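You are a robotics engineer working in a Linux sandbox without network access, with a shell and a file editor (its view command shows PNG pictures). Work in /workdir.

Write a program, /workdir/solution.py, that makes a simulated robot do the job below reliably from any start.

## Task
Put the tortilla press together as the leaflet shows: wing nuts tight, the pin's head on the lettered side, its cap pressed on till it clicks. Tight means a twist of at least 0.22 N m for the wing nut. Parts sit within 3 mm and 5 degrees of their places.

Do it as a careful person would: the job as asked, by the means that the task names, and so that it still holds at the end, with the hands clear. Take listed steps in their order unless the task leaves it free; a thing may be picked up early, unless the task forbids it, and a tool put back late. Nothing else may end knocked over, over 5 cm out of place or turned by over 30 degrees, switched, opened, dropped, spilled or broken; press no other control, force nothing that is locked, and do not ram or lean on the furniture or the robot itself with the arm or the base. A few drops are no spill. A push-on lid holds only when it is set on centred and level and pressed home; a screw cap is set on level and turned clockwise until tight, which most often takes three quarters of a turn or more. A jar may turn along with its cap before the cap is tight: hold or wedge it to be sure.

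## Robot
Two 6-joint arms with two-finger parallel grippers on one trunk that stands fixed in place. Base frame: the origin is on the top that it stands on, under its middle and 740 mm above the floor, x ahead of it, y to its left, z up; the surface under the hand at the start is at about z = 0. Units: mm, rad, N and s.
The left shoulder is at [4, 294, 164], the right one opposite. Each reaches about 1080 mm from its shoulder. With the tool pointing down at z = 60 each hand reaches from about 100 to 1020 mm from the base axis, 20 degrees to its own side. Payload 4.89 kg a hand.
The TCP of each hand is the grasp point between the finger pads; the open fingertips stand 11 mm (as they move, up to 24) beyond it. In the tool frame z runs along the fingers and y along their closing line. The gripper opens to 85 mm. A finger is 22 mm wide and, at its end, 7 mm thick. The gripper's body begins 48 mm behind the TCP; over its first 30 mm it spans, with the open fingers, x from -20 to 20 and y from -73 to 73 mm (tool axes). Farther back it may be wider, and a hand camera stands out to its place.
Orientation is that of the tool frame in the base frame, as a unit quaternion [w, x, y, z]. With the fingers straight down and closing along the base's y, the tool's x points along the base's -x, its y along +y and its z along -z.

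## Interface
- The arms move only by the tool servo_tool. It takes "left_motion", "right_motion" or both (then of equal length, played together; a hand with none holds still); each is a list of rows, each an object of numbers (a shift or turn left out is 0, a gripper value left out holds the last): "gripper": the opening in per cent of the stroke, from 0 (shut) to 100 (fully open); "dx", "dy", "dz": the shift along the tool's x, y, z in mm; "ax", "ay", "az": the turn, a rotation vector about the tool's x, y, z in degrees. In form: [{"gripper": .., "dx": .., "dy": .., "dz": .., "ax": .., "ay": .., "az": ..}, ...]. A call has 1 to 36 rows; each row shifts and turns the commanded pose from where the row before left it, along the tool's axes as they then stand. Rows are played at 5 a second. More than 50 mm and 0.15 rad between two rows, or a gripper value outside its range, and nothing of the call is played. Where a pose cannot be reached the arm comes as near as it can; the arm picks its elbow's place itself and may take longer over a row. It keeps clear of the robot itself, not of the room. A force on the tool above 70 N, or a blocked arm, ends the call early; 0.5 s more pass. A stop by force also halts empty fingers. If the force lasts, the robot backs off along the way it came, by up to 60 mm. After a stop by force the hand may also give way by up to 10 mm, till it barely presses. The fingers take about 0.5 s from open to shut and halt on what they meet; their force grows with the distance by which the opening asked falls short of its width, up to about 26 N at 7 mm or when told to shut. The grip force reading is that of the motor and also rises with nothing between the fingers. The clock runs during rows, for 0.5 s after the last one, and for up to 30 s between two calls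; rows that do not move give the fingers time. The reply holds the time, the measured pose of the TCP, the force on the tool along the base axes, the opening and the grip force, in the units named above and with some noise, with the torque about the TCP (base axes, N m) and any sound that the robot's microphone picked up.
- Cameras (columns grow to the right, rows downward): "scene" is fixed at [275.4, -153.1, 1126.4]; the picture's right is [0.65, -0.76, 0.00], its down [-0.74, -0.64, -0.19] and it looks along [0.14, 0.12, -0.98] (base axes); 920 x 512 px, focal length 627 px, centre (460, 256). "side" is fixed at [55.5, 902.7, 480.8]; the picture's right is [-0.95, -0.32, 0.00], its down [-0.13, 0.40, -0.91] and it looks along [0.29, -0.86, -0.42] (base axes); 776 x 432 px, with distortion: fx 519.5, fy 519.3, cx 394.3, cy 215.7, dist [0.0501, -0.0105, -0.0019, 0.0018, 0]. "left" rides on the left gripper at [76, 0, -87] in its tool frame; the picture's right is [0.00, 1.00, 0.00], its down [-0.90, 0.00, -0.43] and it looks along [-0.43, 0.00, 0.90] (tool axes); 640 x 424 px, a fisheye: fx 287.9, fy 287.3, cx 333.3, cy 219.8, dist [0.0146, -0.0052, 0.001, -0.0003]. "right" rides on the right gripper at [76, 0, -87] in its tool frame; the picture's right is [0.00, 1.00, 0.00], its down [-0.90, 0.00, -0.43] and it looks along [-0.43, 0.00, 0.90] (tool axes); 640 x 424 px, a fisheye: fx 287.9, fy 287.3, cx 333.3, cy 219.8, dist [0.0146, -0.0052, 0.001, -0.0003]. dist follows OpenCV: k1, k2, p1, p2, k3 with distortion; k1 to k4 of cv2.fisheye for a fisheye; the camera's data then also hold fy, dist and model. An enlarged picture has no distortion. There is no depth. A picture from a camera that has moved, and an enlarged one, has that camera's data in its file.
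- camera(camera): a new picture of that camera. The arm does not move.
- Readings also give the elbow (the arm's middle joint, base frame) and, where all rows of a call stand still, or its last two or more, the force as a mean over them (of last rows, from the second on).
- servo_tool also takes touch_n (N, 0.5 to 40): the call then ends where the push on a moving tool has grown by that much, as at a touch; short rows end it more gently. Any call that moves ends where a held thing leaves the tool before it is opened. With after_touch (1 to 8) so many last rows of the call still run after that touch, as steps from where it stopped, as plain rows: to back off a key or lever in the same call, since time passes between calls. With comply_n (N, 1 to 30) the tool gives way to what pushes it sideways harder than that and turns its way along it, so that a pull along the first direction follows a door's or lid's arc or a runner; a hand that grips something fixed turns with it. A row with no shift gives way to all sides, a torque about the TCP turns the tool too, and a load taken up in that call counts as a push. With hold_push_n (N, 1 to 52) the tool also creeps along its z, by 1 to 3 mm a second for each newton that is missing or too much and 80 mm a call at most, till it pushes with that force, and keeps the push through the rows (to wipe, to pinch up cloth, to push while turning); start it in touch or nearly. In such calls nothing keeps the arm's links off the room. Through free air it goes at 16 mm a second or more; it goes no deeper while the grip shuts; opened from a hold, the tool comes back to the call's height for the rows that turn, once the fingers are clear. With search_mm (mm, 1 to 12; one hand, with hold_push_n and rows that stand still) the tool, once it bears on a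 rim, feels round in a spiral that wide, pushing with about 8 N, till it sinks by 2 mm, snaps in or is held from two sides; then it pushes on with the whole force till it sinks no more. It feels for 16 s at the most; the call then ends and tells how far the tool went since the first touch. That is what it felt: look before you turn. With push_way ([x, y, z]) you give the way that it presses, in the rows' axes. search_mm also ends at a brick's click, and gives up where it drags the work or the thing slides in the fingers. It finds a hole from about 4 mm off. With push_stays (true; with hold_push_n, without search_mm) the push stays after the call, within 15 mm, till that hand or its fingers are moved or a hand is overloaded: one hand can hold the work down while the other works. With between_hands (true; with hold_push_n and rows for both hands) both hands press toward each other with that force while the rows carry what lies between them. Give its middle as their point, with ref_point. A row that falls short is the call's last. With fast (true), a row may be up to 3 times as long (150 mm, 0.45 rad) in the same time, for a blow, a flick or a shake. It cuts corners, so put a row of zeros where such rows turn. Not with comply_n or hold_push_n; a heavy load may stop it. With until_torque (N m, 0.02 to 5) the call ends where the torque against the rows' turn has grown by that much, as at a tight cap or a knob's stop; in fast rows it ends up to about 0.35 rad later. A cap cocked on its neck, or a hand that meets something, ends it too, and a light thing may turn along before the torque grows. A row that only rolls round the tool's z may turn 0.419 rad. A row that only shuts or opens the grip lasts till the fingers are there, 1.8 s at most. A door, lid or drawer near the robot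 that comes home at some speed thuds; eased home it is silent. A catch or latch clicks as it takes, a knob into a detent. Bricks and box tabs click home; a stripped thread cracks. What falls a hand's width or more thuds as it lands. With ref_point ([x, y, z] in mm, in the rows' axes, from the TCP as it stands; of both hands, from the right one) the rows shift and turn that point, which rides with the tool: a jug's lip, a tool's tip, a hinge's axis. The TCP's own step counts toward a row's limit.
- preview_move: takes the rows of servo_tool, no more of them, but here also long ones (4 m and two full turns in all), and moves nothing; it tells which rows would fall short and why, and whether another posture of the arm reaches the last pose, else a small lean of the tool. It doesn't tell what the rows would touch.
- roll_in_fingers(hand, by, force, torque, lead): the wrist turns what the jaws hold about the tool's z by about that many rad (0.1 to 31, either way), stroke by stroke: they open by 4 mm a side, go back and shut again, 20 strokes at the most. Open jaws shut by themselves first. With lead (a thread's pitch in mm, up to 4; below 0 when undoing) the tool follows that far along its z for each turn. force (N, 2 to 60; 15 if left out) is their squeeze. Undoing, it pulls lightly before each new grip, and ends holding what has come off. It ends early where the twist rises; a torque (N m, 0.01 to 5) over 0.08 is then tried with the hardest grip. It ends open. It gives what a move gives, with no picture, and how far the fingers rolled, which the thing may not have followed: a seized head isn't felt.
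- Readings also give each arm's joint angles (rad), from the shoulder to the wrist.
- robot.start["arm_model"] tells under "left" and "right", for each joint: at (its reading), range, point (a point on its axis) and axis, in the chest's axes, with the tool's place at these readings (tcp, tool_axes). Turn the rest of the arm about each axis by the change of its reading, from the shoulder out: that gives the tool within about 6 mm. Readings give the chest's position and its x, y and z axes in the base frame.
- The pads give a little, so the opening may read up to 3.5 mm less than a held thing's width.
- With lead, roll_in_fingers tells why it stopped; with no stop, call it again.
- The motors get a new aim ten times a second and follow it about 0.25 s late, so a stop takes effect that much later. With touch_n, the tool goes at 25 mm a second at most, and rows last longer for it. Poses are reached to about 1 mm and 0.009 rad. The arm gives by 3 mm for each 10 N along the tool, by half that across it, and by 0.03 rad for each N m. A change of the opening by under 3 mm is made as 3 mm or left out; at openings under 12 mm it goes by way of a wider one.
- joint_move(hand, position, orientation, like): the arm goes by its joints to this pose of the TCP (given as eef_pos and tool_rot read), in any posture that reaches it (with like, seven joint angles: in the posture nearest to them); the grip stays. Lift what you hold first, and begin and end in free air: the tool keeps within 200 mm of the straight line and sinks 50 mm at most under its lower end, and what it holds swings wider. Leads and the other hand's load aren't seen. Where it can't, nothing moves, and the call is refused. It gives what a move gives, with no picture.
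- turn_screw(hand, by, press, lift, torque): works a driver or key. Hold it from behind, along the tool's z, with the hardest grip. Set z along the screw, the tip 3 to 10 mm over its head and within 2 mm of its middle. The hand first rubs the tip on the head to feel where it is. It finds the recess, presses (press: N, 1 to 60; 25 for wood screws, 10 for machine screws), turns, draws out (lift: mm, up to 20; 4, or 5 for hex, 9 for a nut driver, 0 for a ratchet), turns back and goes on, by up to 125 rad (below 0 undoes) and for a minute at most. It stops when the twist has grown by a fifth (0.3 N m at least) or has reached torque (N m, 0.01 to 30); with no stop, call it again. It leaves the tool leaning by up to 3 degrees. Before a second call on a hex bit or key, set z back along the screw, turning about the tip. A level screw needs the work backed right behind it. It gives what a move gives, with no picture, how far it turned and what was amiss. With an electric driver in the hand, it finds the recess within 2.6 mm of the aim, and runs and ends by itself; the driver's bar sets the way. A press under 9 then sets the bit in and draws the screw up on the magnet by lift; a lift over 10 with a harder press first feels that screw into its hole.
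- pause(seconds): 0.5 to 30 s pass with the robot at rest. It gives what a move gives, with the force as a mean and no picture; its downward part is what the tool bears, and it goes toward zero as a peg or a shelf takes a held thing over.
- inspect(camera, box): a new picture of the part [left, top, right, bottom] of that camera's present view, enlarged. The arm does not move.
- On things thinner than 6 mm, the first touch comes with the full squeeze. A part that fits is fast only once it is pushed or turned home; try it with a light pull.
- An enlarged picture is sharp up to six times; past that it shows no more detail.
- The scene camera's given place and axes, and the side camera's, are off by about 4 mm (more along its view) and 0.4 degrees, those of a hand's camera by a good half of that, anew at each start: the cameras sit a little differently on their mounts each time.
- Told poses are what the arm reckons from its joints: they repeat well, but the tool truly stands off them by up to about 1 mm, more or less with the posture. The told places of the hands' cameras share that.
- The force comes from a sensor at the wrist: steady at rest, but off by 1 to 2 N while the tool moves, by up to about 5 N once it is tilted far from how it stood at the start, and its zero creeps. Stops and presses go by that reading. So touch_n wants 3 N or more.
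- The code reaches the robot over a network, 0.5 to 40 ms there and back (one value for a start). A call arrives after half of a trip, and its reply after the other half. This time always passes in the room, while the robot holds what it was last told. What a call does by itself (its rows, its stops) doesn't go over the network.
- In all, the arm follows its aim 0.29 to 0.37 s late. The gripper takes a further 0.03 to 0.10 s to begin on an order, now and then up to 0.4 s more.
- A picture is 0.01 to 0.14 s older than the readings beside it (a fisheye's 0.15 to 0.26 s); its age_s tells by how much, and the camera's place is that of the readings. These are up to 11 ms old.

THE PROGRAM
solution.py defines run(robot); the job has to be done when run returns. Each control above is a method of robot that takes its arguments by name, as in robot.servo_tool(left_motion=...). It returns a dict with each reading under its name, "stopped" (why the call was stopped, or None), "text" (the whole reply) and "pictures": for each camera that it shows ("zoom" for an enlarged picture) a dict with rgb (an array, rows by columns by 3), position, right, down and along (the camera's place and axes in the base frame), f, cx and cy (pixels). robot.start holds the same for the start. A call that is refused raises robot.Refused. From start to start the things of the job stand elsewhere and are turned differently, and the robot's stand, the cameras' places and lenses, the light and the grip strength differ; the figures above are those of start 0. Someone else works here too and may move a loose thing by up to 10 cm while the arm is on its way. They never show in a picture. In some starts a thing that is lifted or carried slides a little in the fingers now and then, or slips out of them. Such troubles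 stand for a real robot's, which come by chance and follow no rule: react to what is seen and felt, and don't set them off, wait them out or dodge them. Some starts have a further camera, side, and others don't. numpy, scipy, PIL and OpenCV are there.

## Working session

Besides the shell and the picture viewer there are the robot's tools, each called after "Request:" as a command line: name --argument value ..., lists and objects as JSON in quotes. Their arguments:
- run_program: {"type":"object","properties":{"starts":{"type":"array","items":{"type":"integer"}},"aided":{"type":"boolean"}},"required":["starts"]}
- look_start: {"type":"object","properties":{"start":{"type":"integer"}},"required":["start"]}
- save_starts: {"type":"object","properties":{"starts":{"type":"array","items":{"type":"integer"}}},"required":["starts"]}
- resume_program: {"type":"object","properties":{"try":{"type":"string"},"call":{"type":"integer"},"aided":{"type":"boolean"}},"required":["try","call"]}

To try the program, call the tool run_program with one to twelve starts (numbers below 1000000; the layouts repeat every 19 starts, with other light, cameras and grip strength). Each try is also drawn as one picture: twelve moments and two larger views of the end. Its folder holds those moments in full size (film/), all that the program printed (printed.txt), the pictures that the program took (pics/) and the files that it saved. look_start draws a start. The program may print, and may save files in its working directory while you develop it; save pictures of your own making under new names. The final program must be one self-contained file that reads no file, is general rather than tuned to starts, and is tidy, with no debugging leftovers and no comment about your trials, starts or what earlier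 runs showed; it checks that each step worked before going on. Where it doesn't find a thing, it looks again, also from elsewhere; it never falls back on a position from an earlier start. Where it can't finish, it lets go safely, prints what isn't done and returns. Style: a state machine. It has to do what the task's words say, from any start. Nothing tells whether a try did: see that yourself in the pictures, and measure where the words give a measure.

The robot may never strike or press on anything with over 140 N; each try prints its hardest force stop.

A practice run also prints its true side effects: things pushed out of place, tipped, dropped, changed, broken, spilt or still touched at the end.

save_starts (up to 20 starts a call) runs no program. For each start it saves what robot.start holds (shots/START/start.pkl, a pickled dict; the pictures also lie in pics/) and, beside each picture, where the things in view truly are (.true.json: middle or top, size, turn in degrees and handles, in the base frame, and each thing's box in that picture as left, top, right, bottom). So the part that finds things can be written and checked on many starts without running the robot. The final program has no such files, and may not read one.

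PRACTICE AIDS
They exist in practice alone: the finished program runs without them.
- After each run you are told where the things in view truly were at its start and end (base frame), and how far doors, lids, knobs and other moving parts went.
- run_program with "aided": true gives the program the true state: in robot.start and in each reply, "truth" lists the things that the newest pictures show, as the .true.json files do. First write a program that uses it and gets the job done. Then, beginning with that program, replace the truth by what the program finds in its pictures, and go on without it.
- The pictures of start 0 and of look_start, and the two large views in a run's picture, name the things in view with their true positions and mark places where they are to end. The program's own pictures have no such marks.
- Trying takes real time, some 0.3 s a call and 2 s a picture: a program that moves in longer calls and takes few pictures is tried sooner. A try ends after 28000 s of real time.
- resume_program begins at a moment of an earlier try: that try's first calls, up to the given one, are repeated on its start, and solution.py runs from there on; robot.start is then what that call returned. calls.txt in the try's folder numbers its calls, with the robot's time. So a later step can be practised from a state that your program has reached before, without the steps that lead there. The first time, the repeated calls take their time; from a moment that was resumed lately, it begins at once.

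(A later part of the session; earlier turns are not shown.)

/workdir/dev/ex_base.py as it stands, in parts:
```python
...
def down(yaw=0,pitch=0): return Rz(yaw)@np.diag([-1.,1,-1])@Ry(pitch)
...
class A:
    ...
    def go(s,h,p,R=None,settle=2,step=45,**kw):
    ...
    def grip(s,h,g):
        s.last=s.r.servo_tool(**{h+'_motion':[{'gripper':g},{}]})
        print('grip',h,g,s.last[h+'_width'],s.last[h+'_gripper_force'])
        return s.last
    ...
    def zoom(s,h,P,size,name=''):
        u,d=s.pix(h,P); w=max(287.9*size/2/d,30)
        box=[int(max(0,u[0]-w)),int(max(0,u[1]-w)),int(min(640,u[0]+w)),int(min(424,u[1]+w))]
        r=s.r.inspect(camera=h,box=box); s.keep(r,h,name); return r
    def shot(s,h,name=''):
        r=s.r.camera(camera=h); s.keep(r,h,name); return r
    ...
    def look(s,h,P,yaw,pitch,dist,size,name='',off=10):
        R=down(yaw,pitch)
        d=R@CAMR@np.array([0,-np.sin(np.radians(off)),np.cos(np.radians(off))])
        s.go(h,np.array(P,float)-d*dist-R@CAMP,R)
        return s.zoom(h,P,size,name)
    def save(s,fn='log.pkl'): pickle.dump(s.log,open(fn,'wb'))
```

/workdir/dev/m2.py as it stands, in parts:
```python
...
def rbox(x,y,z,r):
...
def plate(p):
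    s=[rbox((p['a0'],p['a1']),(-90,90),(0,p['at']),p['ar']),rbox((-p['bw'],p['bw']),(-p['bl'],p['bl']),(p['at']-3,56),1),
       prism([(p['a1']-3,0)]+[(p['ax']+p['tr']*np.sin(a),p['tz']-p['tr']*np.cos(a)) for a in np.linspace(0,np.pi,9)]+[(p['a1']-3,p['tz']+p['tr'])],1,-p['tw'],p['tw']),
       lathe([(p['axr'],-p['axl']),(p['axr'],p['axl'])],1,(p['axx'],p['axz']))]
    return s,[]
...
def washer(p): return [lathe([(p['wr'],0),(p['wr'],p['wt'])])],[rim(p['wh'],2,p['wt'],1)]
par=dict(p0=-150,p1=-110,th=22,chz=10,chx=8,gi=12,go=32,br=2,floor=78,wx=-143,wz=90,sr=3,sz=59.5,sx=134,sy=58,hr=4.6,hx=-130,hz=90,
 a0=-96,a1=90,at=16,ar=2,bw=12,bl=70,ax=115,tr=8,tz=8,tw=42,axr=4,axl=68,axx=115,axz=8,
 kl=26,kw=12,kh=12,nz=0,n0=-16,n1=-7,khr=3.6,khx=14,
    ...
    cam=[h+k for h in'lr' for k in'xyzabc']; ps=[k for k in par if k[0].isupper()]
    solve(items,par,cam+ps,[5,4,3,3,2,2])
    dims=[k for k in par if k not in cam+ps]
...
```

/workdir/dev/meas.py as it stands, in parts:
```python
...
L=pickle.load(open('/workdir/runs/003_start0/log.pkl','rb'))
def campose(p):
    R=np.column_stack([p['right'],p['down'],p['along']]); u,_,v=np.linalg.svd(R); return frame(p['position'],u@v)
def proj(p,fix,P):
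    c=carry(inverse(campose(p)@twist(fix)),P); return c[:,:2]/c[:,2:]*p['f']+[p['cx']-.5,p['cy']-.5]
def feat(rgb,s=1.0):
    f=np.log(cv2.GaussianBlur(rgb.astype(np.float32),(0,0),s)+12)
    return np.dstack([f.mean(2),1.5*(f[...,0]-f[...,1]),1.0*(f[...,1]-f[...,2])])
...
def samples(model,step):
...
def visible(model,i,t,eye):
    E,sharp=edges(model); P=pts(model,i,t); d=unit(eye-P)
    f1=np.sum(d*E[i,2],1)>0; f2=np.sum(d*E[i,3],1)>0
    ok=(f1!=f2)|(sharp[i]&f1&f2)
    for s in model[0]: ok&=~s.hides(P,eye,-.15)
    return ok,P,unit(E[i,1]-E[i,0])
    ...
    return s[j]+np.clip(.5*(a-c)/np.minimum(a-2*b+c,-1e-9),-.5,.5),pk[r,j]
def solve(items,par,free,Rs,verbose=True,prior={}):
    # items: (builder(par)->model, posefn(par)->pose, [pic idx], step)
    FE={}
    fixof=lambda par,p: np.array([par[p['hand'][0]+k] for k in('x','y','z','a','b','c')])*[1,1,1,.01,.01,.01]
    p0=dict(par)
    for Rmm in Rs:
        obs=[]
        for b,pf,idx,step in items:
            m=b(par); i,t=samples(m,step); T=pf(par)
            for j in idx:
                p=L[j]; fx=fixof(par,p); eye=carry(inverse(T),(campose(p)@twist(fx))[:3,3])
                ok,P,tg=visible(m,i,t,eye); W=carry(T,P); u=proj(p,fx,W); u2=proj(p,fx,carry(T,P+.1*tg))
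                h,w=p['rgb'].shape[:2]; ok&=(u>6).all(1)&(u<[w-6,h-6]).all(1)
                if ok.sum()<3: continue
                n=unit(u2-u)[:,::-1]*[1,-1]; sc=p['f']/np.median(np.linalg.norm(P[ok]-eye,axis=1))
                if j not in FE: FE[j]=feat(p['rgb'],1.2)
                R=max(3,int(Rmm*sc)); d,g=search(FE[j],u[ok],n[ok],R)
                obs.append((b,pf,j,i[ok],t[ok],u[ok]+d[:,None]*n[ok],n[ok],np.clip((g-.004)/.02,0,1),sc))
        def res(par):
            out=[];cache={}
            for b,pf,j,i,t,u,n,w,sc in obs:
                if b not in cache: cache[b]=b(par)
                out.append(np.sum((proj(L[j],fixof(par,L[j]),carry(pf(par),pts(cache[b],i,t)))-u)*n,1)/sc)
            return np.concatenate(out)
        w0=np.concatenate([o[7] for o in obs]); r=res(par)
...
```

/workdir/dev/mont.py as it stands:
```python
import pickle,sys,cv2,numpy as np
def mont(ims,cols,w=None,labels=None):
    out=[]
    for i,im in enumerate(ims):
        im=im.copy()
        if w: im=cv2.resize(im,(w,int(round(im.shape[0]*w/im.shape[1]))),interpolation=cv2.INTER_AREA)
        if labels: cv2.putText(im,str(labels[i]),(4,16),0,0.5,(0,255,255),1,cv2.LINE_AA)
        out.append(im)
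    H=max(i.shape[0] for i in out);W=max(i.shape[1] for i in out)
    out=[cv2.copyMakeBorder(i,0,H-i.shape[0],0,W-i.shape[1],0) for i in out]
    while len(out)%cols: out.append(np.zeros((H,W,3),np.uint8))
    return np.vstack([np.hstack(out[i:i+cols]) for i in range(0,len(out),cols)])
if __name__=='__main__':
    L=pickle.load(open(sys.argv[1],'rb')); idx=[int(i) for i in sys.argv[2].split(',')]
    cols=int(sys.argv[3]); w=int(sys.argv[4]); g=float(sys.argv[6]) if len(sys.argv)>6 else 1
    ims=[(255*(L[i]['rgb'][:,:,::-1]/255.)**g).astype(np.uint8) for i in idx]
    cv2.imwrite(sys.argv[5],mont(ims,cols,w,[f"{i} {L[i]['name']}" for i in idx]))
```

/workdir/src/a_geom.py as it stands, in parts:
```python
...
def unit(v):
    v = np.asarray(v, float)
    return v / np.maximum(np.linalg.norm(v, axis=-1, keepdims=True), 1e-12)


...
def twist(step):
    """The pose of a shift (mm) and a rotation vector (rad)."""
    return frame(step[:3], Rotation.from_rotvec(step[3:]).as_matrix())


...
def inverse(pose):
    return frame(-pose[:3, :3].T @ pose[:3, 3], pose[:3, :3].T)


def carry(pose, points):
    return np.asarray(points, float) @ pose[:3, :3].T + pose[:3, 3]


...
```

View /workdir/my/a.png

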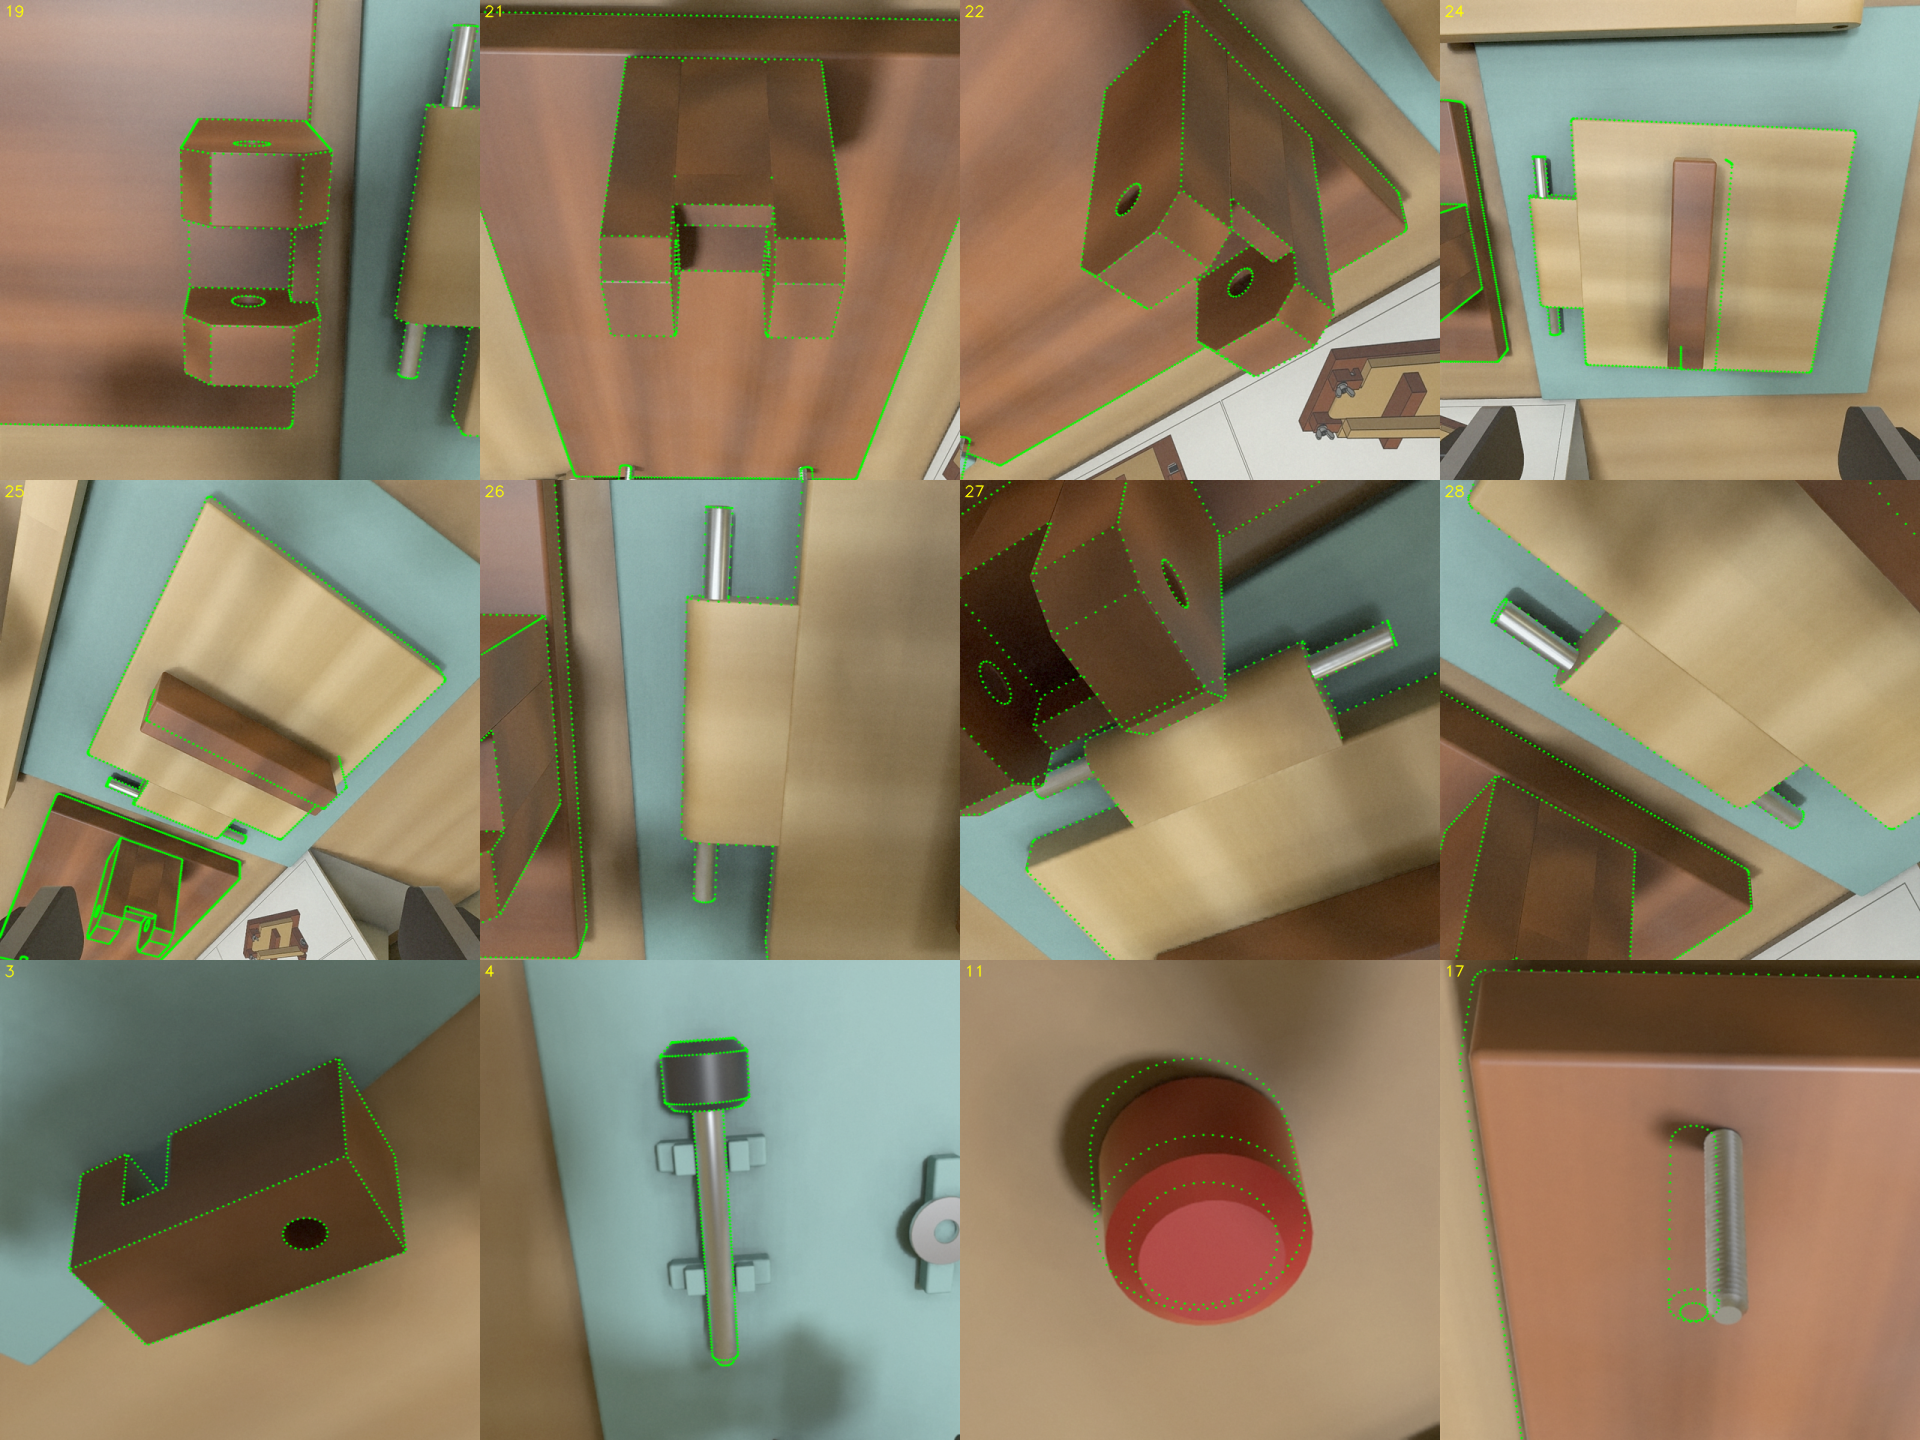

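```bash
cd /workdir/dev; python3 - <<'EOF'
s=open('meas.py').read()
s=s.replace("def solve(items,par,free,Rs,verbose=True,prior={}):","""def coarse(F,u,n,R):
    gx=cv2.Sobel(F,-1,1,0)/8; gy=cv2.Sobel(F,-1,0,1)/8
    maps=[cv2.GaussianBlur(np.minimum(np.linalg.norm(gx*np.cos(a)+gy*np.sin(a),axis=2),.03),(0,0),1.5) for a in np.arange(8)*np.pi/8]
    maps=[cv2.copyMakeBorder(m,R,R,R,R,cv2.BORDER_CONSTANT,value=0.005) for m in maps]
    b=np.round(np.arctan2(n[:,1],n[:,0])/(np.pi/8)).astype(int)%8; S=0
    for (x,y),k in zip(np.round(u).astype(int),b): S=S+maps[k][y:y+2*R+1,x:x+2*R+1]
    y,x=np.unravel_index(S.argmax(),S.shape); return np.array([x-R,y-R])
def solve(items,par,free,Rs,verbose=True,prior={}):""")
s=s.replace("""                R=max(3,int(Rmm*sc)); d,g""","""                if Rmm<0: u=u+coarse(FE[j],u[ok],n[ok],int(-Rmm*sc))
                R=max(3,int((Rmm if Rmm>0 else 1.5)*sc)); d,g""")
open('meas.py','w').write(s)
s=open('m2.py').read()
s=s.replace("rbox((-p['bw'],p['bw']),","rbox((p['bx']-p['bw'],p['bx']+p['bw']),").replace("bw=12,","bw=12,bx=10,").replace("th=22,chz=10,chx=8,gi=12,go=32,br=2,floor=78,wx=-143,wz=90","th=24,chz=8,chx=8,gi=13,go=31,br=2,floor=80,wx=-141,wz=92").replace("p0=-150,","p0=-148,").replace("hx=-130,hz=90","hx=-128,hz=92").replace("at=16","at=18").replace("tr=8,tz=8,tw=42","tr=9,tz=9,tw=40").replace("axl=68,axx=115,axz=8","axl=66,axx=114,axz=9").replace("nz=0","nz=1.5").replace("khx=14","khx=13")
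s=s.replace("[5,4,3,3,2,2]","[-7,-5,-3,2,2]")
open('m2.py','w').write(s)
EOF
time python3 m2.py
```

```text
med 0.172 {'lx': 0.5, 'ly': 1.12, 'lz': 4.04, 'la': -0.33, 'lb': -0.21, 'lc': 0.02, 'rx': 0.94, 'ry': 2.32, 'rz': -0.78, 'ra': 0.92, 'rb': 0.0, 'rc': -0.16, 'Bx': 387.5, 'By': 58.65, 'Ba': -90.83, 'Px': 399.29, 'Py': 372.9, 'Pa': -92.49, 'Kx': 479.27, 'Ky': -266.7, 'Ka': 74.32, 'Ix': 333.92, 'Iy': -311.11, 'Ia': 3.67, 'Iz': 21.35, 'Cx': 374.07, 'Cy': -402.24, 'Wx': 383.77, 'Wy': -242.72, 'Wz': 18.02}
med 0.106 {'lx': 0.64, 'ly': 0.84, 'lz': 4.27, 'la': -0.51, 'lb': -0.28, 'lc': 0.04, 'rx': 1.11, 'ry': 1.44, 'rz': -0.09, 'ra': 0.57, 'rb': -0.09, 'rc': -0.01, 'Bx': 387.48, 'By': 58.63, 'Ba': -90.83, 'Px': 399.52, 'Py': 372.39, 'Pa': -92.53, 'Kx': 479.21, 'Ky': -266.66, 'Ka': 74.29, 'Ix': 334.12, 'Iy': -311.03, 'Ia': 3.62, 'Iz': 21.24, 'Cx': 374.24, 'Cy': -402.16, 'Wx': 383.78, 'Wy': -242.68, 'Wz': 17.89, 'p0': -148.04, 'p1': -110.25, 'th': 24.71, 'chz': 7.8, 'chx': 7.76, 'gi': 13.04, 'go': 30.88, 'br': 2.81, 'floor': 80.15, 'wx': -140.69, 'wz': 92.21, 'sr': 2.71, 'sz': 59.48, 'sx': 133.41, 'sy': 57.95, 'hr': 4.74, 'hx': -128.0, 'hz': 91.89, 'a0': -95.28, 'a1': 89.1, 'at': 19.29, 'ar': 2.0, 'bw': 12.12, 'bx': 9.9, 'bl': 69.97, 'ax': 114.99, 'tr': 8.46, 'tz': 9.46, 'tw': 39.99, 'axr': 3.81, 'axl': 65.97, 'axx': 114.31, 'axz': 9.05, 'kl': 26.0, 'kw': 11.95, 'kh': 11.71, 'nz': 1.45, 'n0': -15.79, 'n1': -6.29, 'khr': 3.69, 'khx': 13.04, 'hr0': 7.8, 'hr1': 10.97, 'hc': 2.88, 'hl': 15.84, 'hc2': 1.91, 'hr2': 9.15, 'pr': 3.96, 'pl': 90.82, 'tl': 2.72, 'tr0': 2.23, 'cr': 10.08, 'ch': 16.39, 'cc': 3.09, 'cr2': 7.07, 'wr': 9.91, 'wt': 1.99, 'wh': 3.45}
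real	0m24.220s
user	0m33.290s
sys	0m2.811s
```

View /workdir/my/a.png

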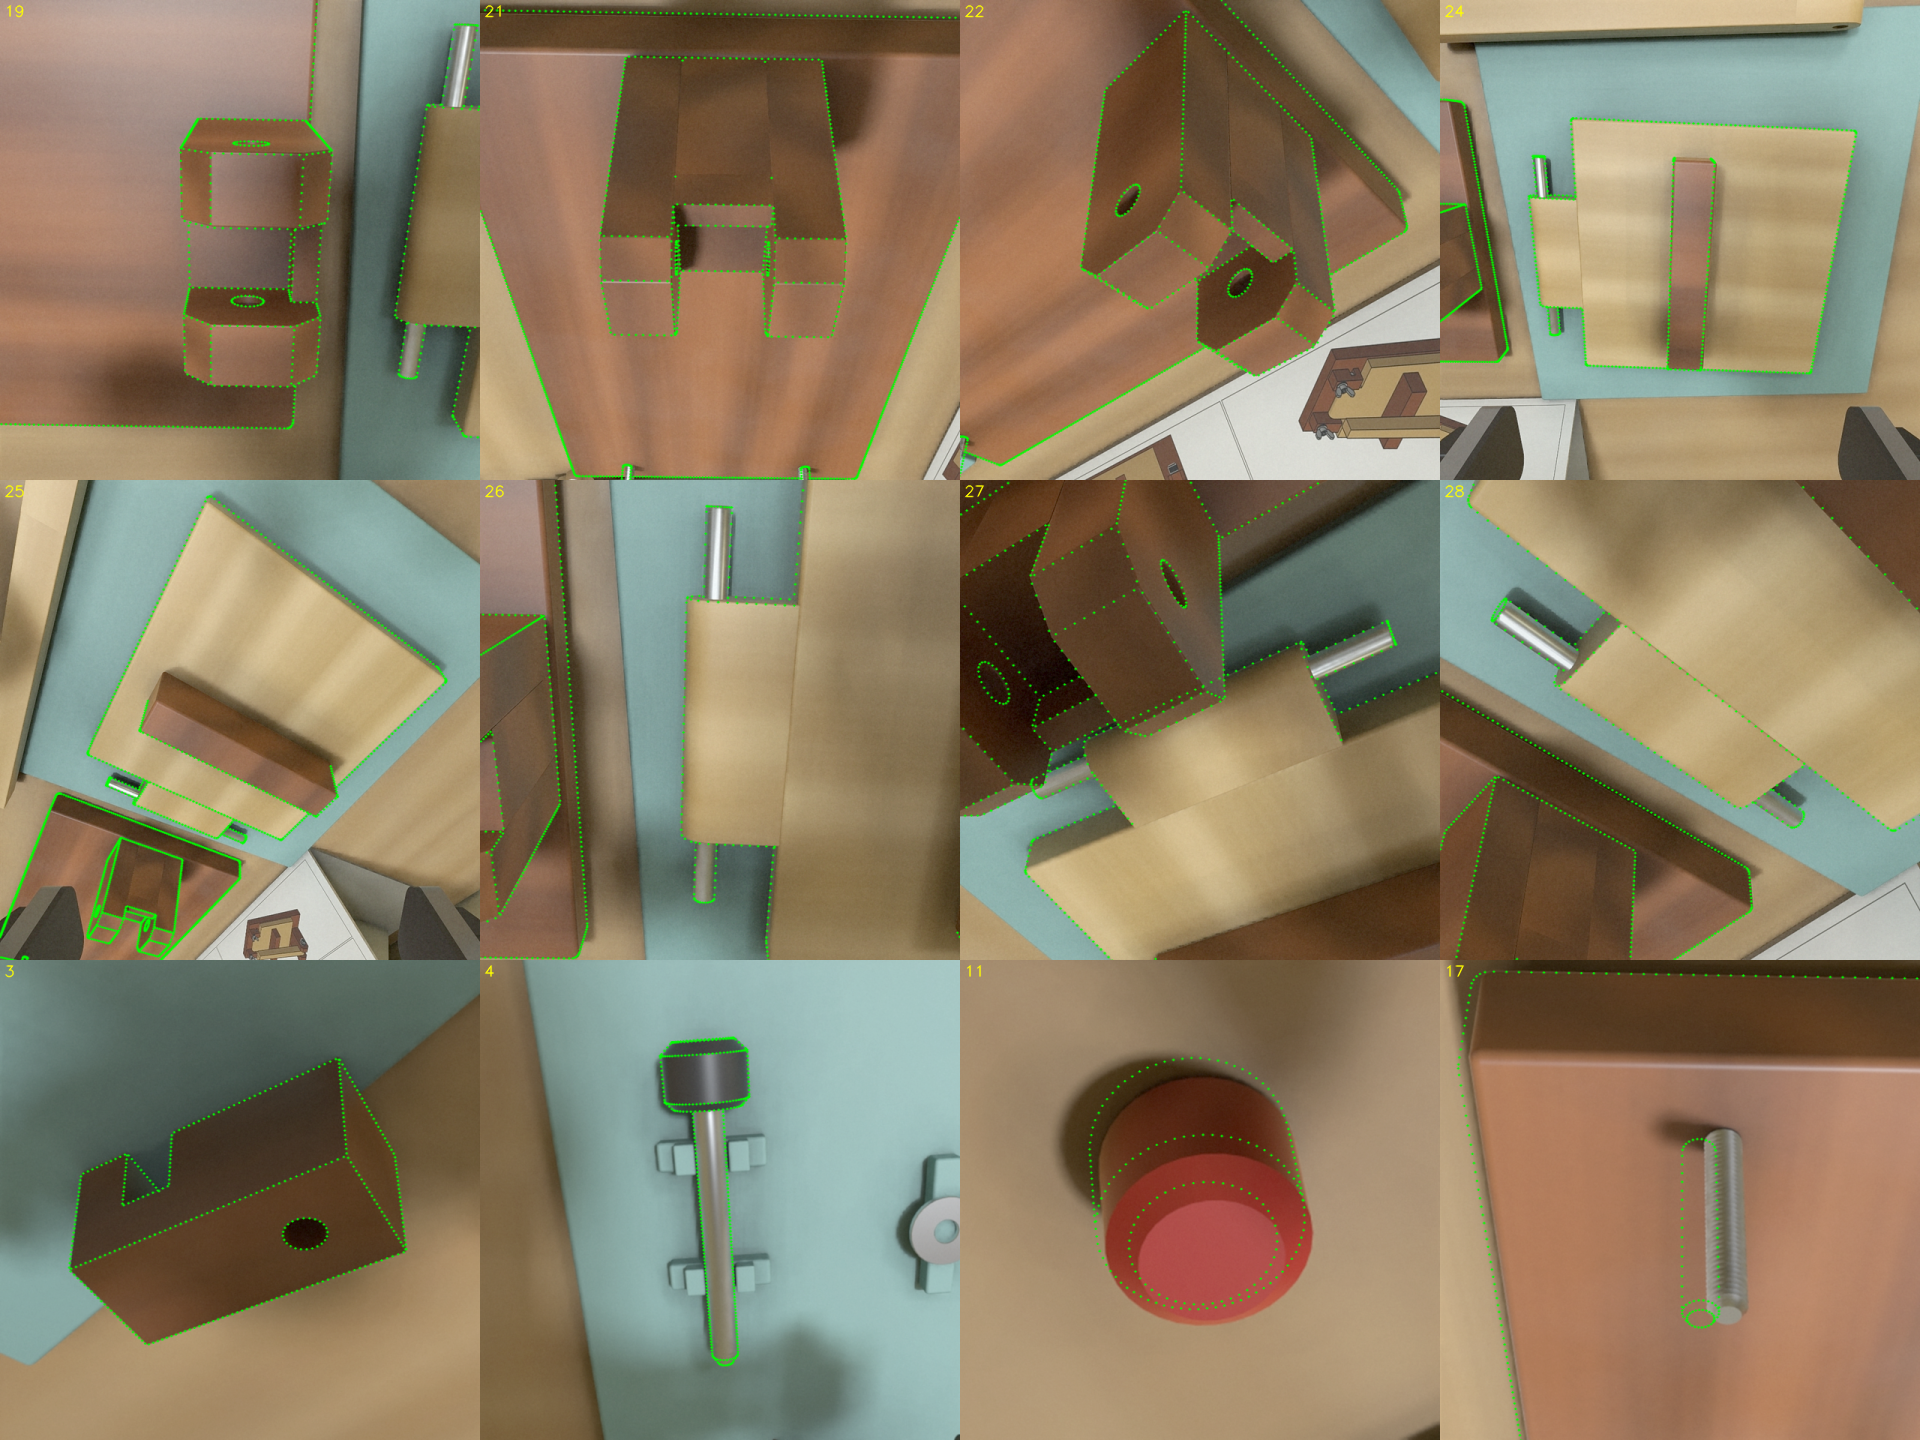

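```bash
cd /workdir/dev; cat > m3.py <<'EOF'
from m2 import *
par=pickle.load(open('par.pkl','rb'))
for b,pf,idx,step in items:
    m=b(par); i,t=samples(m,step); T=pf(par)
    for j in idx:
        p=L[j]; fx=np.array([par[p['hand'][0]+k] for k in('x','y','z','a','b','c')])*[1,1,1,.01,.01,.01]
        eye=carry(inverse(T),(campose(p)@twist(fx))[:3,3])
        ok,P,tg=visible(m,i,t,eye); u=proj(p,fx,carry(T,P)); u2=proj(p,fx,carry(T,P+.1*tg))
        h,w=p['rgb'].shape[:2]; ok&=(u>6).all(1)&(u<[w-6,h-6]).all(1); n=unit(u2-u)[:,::-1]*[1,-1]; sc=p['f']/np.median(np.linalg.norm(P[ok]-eye,axis=1))
        print(b.__name__,j,p['name'],(coarse(feat(p['rgb']),u[ok],n[ok],int(6*sc))/sc).round(1),p['age_s'],p['r_'+p['hand']+'_joint angles'])
EOF
python3 m3.py
```

```text
Traceback (most recent call last):
  File "/workdir/dev/m3.py", line 10, in <module>
    print(b.__name__,j,p['name'],(coarse(feat(p['rgb']),u[ok],n[ok],int(6*sc))/sc).round(1),p['age_s'],p['r_'+p['hand']+'_joint angles'])
                                                                                                       ~^^^^^^^^^^^^^^^^^^^^^^^^^^^^^^^^
KeyError: 'r_right_joint angles'
```

```bash
cd /workdir/dev; sed -i "s/,p\['r_'+p\['hand'\]+'_joint angles'\]//" m3.py; python3 m3.py; python3 -c "
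from meas import *
print(L[0].keys(), L[1].keys())"; grep "^go" ../runs/003_start0/printed.txt | head -20
```

```text
base 16 stud 90 0 [ 3.  -0.9] 0.188
base 17 stud 90 -30 [1.6 0. ] 0.205
base 18 stud -45 -30 [-3.1 -2.1] 0.21
base 19 post 0 0 [ 0.  -0.2] 0.184
base 20 post 0 -45 [0.  0.7] 0.17
base 21 post -90 -30 [0. 0.] 0.194
base 22 post -45 -30 [0. 0.] 0.19
base 23 letters 0 -25 [0.5 1.1] 0.176
base 24 plate 0 0 [1.9 0. ] 0.174
base 25 plate -60 -20 [0. 0.] 0.172
base 26 axle 0 0 [ 0.  -0.5] 0.193
base 27 axle 60 -20 [0. 0.] 0.17
base 28 axle -50 -25 [ 0.3 -0.3] 0.173
plate 19 post 0 0 [0. 0.] 0.184
plate 24 plate 0 0 [0.6 0. ] 0.174
plate 25 plate -60 -20 [0. 0.] 0.172
plate 26 axle 0 0 [ 0.  -0.3] 0.193
plate 27 axle 60 -20 [0.  0.3] 0.17
plate 28 axle -50 -25 [0. 0.] 0.173
block 1 block2 0 0 [0.  0.1] 0.196
block 2 block2 90 -30 [0.1 0. ] 0.21
block 3 block2 -45 -30 [0. 0.] 0.182
block 6 pin -45 -30 [-0.3 -0.3] 0.189
pin 4 pin 0 0 [-0.2  0. ] 0.202
pin 5 pin 90 -30 [0. 0.] 0.203
pin 6 pin -45 -30 [0.2 0. ] 0.189
cap 10 cap 0 0 [0.1 0. ] 0.19
cap 11 cap 90 -30 [0.8 1.7] 0.191
cap 12 cap -45 -30 [0. 0.] 0.209
washer 7 washer 0 0 [-0.2  0. ] 0.185
washer 8 washer 90 -30 [0. 0.] 0.209
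washer 9 washer -45 -30 [ 0.  -0.2] 0.204
washer 5 pin 90 -30 [0. 0.] 0.203
washer 6 pin -45 -30 [0. 0.] 0.189
dict_keys(['position', 'right', 'down', 'along', 'f', 'cx', 'cy', 'fy', 'dist', 'model', 'age_s', 'rgb', 'hand', 'name', 'r_stopped', 'r_taken']) dict_keys(['position', 'right', 'down', 'along', 'f', 'cx', 'cy', 'age_s', 'rgb', 'hand', 'name', 'r_stopped', 'r_4.83 times; it has an f, cx and cy of its own'])
go left [450. 330. 330.] err [-0.1 -0.2 -0.3] None F [-0.7, -0.6, 0.3] t 2.5 1.73
go right [ 480. -300.  250.] err [ 0.  -0.2 -0.3] None F [0.4, -0.4, 0.5] t 4.4 1.27
go right [ 505.5 -267.   113.3] err [-0.2  0.1  0. ] None F [0.0, 0.0, 1.2] t 6.3 1.74
go right [ 479.  -289.7  114.3] err [ 0.2  0.4 -0.3] None F [1.1, -0.3, 2.7] t 9.8 2.18
go right [ 463.  -251.   114.3] err [-0.1  0.5  0.4] None F [-0.6, 0.8, -0.6] t 14.4 2.82
go right [ 405.5 -308.   112.3] err [-0.5  0.5  0.2] None F [0.9, 0.0, 0.4] t 16.9 1.55
go right [ 379.  -330.7  113.3] err [ 0.3  0.2 -0.2] None F [1.0, -1.0, 2.9] t 20.4 2.27
go right [ 363.  -292.   113.3] err [  9.8 -23.4  -0.2] None F [-1.3, -0.4, 2.6] t 22.7 1.74
go right [ 410.5 -242.   110.3] err [-0.4  0.1 -0.4] None F [0.0, -0.3, 0.8] t 25.0 1.68
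go right [ 384.  -264.7  111.3] err [ 0.2 -0.   0.1] None F [0.5, -0.2, 2.5] t 28.5 2.01
go right [ 368.  -226.   111.3] err [-0.3 -0.3  0.2] None F [-0.9, 1.4, -0.4] t 33.0 2.89
go right [ 400.5 -402.   100.3] err [-0.3  0.  -0.1] None F [0.3, 0.4, 0.6] t 35.5 1.6
go right [ 374.  -424.7  101.3] err [ 6.5 19.6 -0.4] stopped in row 11 (right hand): the arm was blocked (forearm on something outside); the commanded pose is now the measured one F [0.4, -0.4, 2.3] t 39.0 2.05
go right [ 358.  -386.   101.3] err [ 13.3 -11.1  -0.2] None F [-0.8, 0.6, 2.4] t 41.1 1.37
go right [ 305.5 -132.   101.3] err [-0.1  0.7 -0.8] None F [0.5, -0.3, 0.6] t 43.6 1.62
go right [ 279.  -154.7  102.3] err [-0.6  0.3  0.3] None F [0.8, -0.5, 2.5] t 47.1 2.16
go right [ 257.7 -139.8  102.3] err [ 14.1 -10.6  -0.1] None F [0.9, 0.2, 3.2] t 48.4 0.89
go right [446.  -50.5 131.3] err [ 0.8  0.3 -0.8] None F [0.0, -1.1, 0.2] t 50.5 1.29
go right [446.  -99.7 132.3] err [ 0.7 -0.6 -0.3] None F [0.8, 0.0, 2.3] t 52.4 1.08
go right [430.  -61.  132.3] err [ 1.2 -0.4 -0.2] None F [-0.5, 1.4, -0.3] t 57.0 2.61
```

```bash
cd /workdir; cat > dev/ex2.py <<'EOF'
def run(robot):
    a=A(robot)
    try: body(a)
    finally: a.save()
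def body(a):
    a.go('left',[450,330,330])
    h='right'
    a.go(h,[330,-60,200],down(45))
    for g in (100,70,45,25,0):
        r=a.grip(h,g); a.go(h,a.p[h])
        w=r[h+'_width']
        a.zoom(h,[0,0,0]+a.p[h]+a.R[h]@[0,0,0],w+60,f'fing {w}')
        if g in(100,0):
            a.shot(h,f'fing {w}')
            a.zoom(h,a.p[h]+a.R[h]@[0,w/2+3,0],55,f'fing {w}')
    # touch the table
    a.go(h,[230,0,150],down(60))
    for g in (0,25,50,75,100):
        a.grip(h,g); a.go(h,[230,0,32])
        a.go(h,[230,0,5],step=1.0,settle=0,touch_n=4)
        print('touch',a.last[h+'_width'],a.last[h+'_eef_pos'],a.last[h+'_wrist_force'])
        r=a.r.pause(seconds=0.6); print(r[h+'_eef_pos'],r[h+'_wrist_force']); 
        if g==0: print(a.last['text'])
        a.go(h,[230,0,40])
    a.go(h,[230,0,150])
    for nm,P,sz,views in (('nut',[192,-144,10],50,((58,25),(148,-30),(148,-45),(110,-20))),('stud',[440,-77,40],70,((0,0),(90,0),(140,-20))),('stud2',[328,-75,40],70,((0,0),(90,0),(140,-20)))):
        for yaw,pitch in views:
            a.look(h,P,yaw,pitch,185,sz,f'{nm} {yaw} {pitch}')
    a.go(h,[400,-200,250],down(90))
    a.go(h,[450,-250,250],down(0))
    h='left'
    for nm,P,sz,views in (('leverB',[246,450,22],70,((-90,0),(-150,0),(-178,-25))),):
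        for yaw,pitch in views:
            a.look(h,P,yaw,pitch,220,sz,f'{nm} {yaw} {pitch}')
    a.go(h,[400,300,300],down(-90))
    # the left camera looks at the right gripper
    for yaw,g in ((0,100),(90,100),(90,0),(90,30),(-45,100)):
        a.grip('right',g)
        a.go('right',[450,-200,200],down(yaw))
        a.look('left',[450,-200,270],-90,-60,420,270,f'gripper {yaw} {g}',off=5)
        a.log[-1]['other']=(a.last['right_eef_pos'],a.last['right_tool_rot'],a.last['right_width'])
    a.shot('left','arm'); a.log[-1]['last']={k:v for k,v in a.last.items() if k!='pictures'}
    a.shot('scene','scene'); a.shot('side','side')
    print(a.r.preview_move(right_motion=[dict(dx=300,dz=100),dict(dy=300,az=90)]))
EOF
cat dev/ex_base.py dev/ex2.py > solution.py
```

```text
(no output)
```

Request:
run_program --starts '[0]'

```text
start 0: the program ran to its end; ended at 136 s after 101 calls; force stops 0; side effects: none; picture: runs/004_start0/film.png
truly, at the start (base frame, mm): press base middle [386.0, 58.0, 56.0], turned -91.0 degrees; top plate middle [398.0, 358.0, 38.0], turned -93.0 degrees; press lever middle [248.0, 334.0, 22.0], turned -89.0 degrees; lever pin middle [379.0, -308.0, 21.0], turned -86.0 degrees; bearing block middle [246.0, -227.0, 22.0], turned 107.0 degrees; washer middle [380.0, -182.0, 19.0], turned 4.0 degrees; bearing block middle [479.0, -267.0, 22.0], turned 74.0 degrees; washer middle [384.0, -242.0, 19.0], turned 4.0 degrees; pin cap middle [374.0, -402.0, 9.0], turned -112.0 degrees; wing nut middle [279.0, -132.0, 10.0], turned -170.0 degrees; wing nut middle [192.0, -144.0, 10.0], turned 58.0 degrees; press leaflet middle [628.0, 52.0, 133.0], turned -89.0 degrees; fittings board middle [364.0, -244.0, 11.0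], turned -86.0 degrees
truly, at the end (base frame, mm): press base middle [386.0, 58.0, 56.0], turned -91.0 degrees; top plate middle [398.0, 358.0, 38.0], turned -93.0 degrees; press lever middle [248.0, 334.0, 22.0], turned -89.0 degrees; lever pin middle [379.0, -308.0, 21.0], turned -86.0 degrees; bearing block middle [246.0, -227.0, 22.0], turned 107.0 degrees; washer middle [380.0, -182.0, 19.0], turned 4.0 degrees; bearing block middle [479.0, -267.0, 22.0], turned 74.0 degrees; washer middle [384.0, -242.0, 19.0], turned 4.0 degrees; pin cap middle [374.0, -402.0, 9.0], turned -112.0 degrees; wing nut middle [279.0, -132.0, 10.0], turned -170.0 degrees; wing nut middle [192.0, -144.0, 10.0], turned 58.0 degrees; fittings board middle [364.0, -244.0, 11.0], turned -86.0 degrees; press leaflet middle [628.0, 52.0, 133.0], turned -89.0 degrees
s: [-0.873, -0.991, 0.0, 2.578, 1.56, 1.587, -3.063]
left_elbow: [-163.1, 142.9, 397.1]
left hand out of reach, approached as far as the arm can: row 1 (row 1: joint 6 at its end (1 is at the shoulder); short by 3.0 mm and 0.07 rad)
right_eef_pos: [448.8, -251.5, 250.0]
right_tool_rot: [0.001, -0.002, 1.0, 0.003]
right_wrist_force: [0.0, 0.2, 1.0]
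right_wrist_torque: [-0.03, 0.0, 0.0]
right_width: 84.9
right_gripper_force: 0.1
right_joint angles: [0.084, -0.19, 0.0, 1.991, 1.803, 1.566, 0.08]
right_elbow: [-21.0, -420.0, 581.0]
left joints allow a turn about the tool's z of: [0.0, -0.698]
chest position: [0.1, -0.1, 164.2]
chest axes: [[1.0, 0.0, 0.0], [0.0, 1.0, 0.0], [0.0, 0.0, 1.0]]
pic 21 leverB -178 -25 1907.5
go left [400. 300. 300.] err [ 0.  -0.7 -0.4] None F [-1.0, 1.0, -0.2] t 109.5 1.61
grip right 100 84.9 0.0
go right [ 450. -200.  200.] err [-0.8 -0.7  0. ] None F [0.4, -0.3, 0.9] t 112.1 1.55
go left [450.  100.9 361.6] err [-1.2 -0.8 -0.5] None F [0.8, 0.5, -0.1] t 114.8 2.23
pic 22 gripper 0 100 908.4
grip right 100 84.9 0.0
go right [ 450. -200.  200.] err [-0.9 -1.  -0.3] None F [0.7, -0.1, 0.8] t 119.4 2.59
go left [450.  100.9 361.6] err [-1.2 -0.7 -0.5] None F [0.8, 0.2, -0.2] t 120.7 1.41
pic 23 gripper 90 100 908.4
grip right 0 0.0 20.2
go right [ 450. -200.  200.] err [-0.9 -1.  -0.4] None F [0.6, -0.1, 1.0] t 123.7 1.05
go left [450.  100.9 361.6] err [-1.2 -0.7 -0.5] None F [0.9, 0.1, -0.1] t 125.0 0.9
pic 24 gripper 90 0 908.4
grip right 30 26.0 0.0
go right [ 450. -200.  200.] err [-0.9 -1.  -0.4] None F [0.7, -0.3, 0.8] t 127.6 1.26
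go left [450.  100.9 361.6] err [-1.2 -0.7 -0.5] None F [1.0, 0.3, -0.1] t 128.9 0.77
pic 25 gripper 90 30 908.4
grip right 100 85.2 0.1
go right [ 450. -200.  200.] err [-0.9 -1.  -0.2] None F [0.3, 0.4, 0.7] t 134.9 2.88
go left [450.  100.9 361.6] err [-1.2 -0.7 -0.5] None F [0.9, 0.2, -0.4] t 136.2 1.52
pic 26 gripper -45 100 908.4
pic 27 arm 287.9
pic 28 scene 627.4
pic 29 side 519.5
{'stopped': None, 'text': 'right hand would fall short: row 2 (row 2: the arm would meet the other arm; short by 156.0 mm and 0.82 rad; no clear posture reaches the last pose from here; it does with the tool turned by [0.0, -0.524, 0.0] rad about the base axes)', 'right hand would fall short': 'row 2 (row 2: the arm would meet the other arm; short by 156.0 mm and 0.82 rad; no clear posture reaches the last pose from here; it does with the tool turned by [0.0, -0.524, 0.0] rad about the base axes)', 'pictures': {}}
```

```bash
cd /workdir; grep -A1 -E "^touch" runs/004_start0/printed.txt | cut -c1-150; grep -E "^(grip|pic)" runs/004_start0/printed.txt | head -32 | tr '\n' ';'; grep -E "out of reach|stopped" runs/004_start0/printed.txt | cut -c1-250; python3 dev/mont.py runs/004_start0/log.pkl 0,2,3,4,5,6,8,7,9,10,11,12 4 480 my/a.png 0.6; python3 dev/mont.py runs/004_start0/log.pkl 19,20,21,22,23,24,25,26,27 3 560 my/b.png 0.55
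```

```text
touch 0.0 [229.4, 0.1, 23.9] [0.2, -0.2, 1.1]
[229.4, 0.1, 23.9] [0.1, -0.2, 1.1]
--
touch 20.8 [230.3, -0.0, 23.9] [0.4, -0.4, 1.8]
[230.3, -0.0, 23.9] [0.5, 0.2, 1.3]
--
touch 42.8 [230.5, 0.2, 21.8] [0.2, 0.2, 1.9]
[230.5, 0.2, 21.8] [0.2, 0.1, 1.4]
--
touch 63.9 [229.8, -0.4, 17.7] [0.8, -0.2, 1.4]
[229.8, -0.4, 17.7] [0.6, -0.3, 0.9]
--
touch 85.2 [230.1, 0.1, 10.5] [0.3, 0.6, 2.1]
[230.1, 0.1, 10.5] [0.5, 0.8, 1.7]
grip right 100 85.2 0.0;pic 0 fing 85.2 352.7;pic 1 fing 85.2 287.9;pic 2 fing 85.2 1090.2;grip right 70 60.1 0.0;pic 3 fing 60.1 455.1;grip right 45 38.1 0.2;pic 4 fing 38.1 586.9;grip right 25 21.1 0.2;pic 5 fing 21.1 757.9;grip right 0 0.0 20.5;pic 6 fing 0.0 1081.9;pic 7 fing 0.0 287.9;pic 8 fing 0.0 1190.8;grip right 0 0.0 19.4;grip right 25 20.8 0.1;grip right 50 42.8 0.0;grip right 75 63.9 0.0;grip right 100 84.9 0.0;pic 9 nut 58 25 2255.9;pic 10 nut 148 -30 2255.9;pic 11 nut 148 -45 2255.9;pic 12 nut 110 -20 2255.9;pic 13 stud 0 0 1598.8;pic 14 stud 90 0 1598.8;pic 15 stud 140 -20 1598.8;pic 16 stud2 0 0 1598.8;pic 17 stud2 90 0 1598.8;pic 18 stud2 140 -20 1598.8;pic 19 leverB -90 0 1904.9;pic 20 leverB -150 0 1933.2;pic 21 leverB -178 -25 1907.5;go right [230.   0.   5.] err [-0.6  0.1 18.9] stopped in row 11 (right hand): the force on the tool changed by as much as was asked; the commanded pose now lies on the row's line, as far along as the tool got F [0.2, -0.2, 1.1] t 25.7 2.22
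stopped in row 11 (right hand): the force on the tool changed by as much as was asked; the commanded pose now lies on the row's line, as far along as the tool got
go right [230.   0.   5.] err [ 0.3 -0.  18.9] stopped in row 11 (right hand): the force on the tool changed by as much as was asked; the commanded pose now lies on the row's line, as far along as the tool got F [0.4, -0.4, 1.8] t 33.4 2.44
go right [230.   0.   5.] err [ 0.5  0.2 16.8] stopped in row 13 (right hand): the force on the tool changed by as much as was asked; the commanded pose now lies on the row's line, as far along as the tool got F [0.2, 0.2, 1.9] t 41.6 2.51
go right [230.   0.   5.] err [-0.2 -0.4 12.7] stopped in row 17 (right hand): the force on the tool changed by as much as was asked; the commanded pose now lies on the row's line, as far along as the tool got F [0.8, -0.2, 1.4] t 50.4 2.81
go right [230.   0.   5.] err [0.1 0.1 5.5] stopped in row 25 (right hand): the force on the tool changed by as much as was asked; the commanded pose now lies on the row's line, as far along as the tool got F [0.3, 0.6, 2.1] t 60.9 3.55
left hand out of reach, approached as far as the arm can: row 5 (row 5: joint 6 at its end (1 is at the shoulder); short by 3.0 mm and 0.087 rad)
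left hand out of reach, approached as far as the arm can: row 1 (row 1: joint 6 at its end (1 is at the shoulder); short by 3.0 mm and 0.07 rad)
{'stopped': None, 'text': 'right hand would fall short: row 2 (row 2: the arm would meet the other arm; short by 156.0 mm and 0.82 rad; no clear posture reaches the last pose from here; it does with the tool turned by [0.0, -0.524, 0.0] rad about the
```

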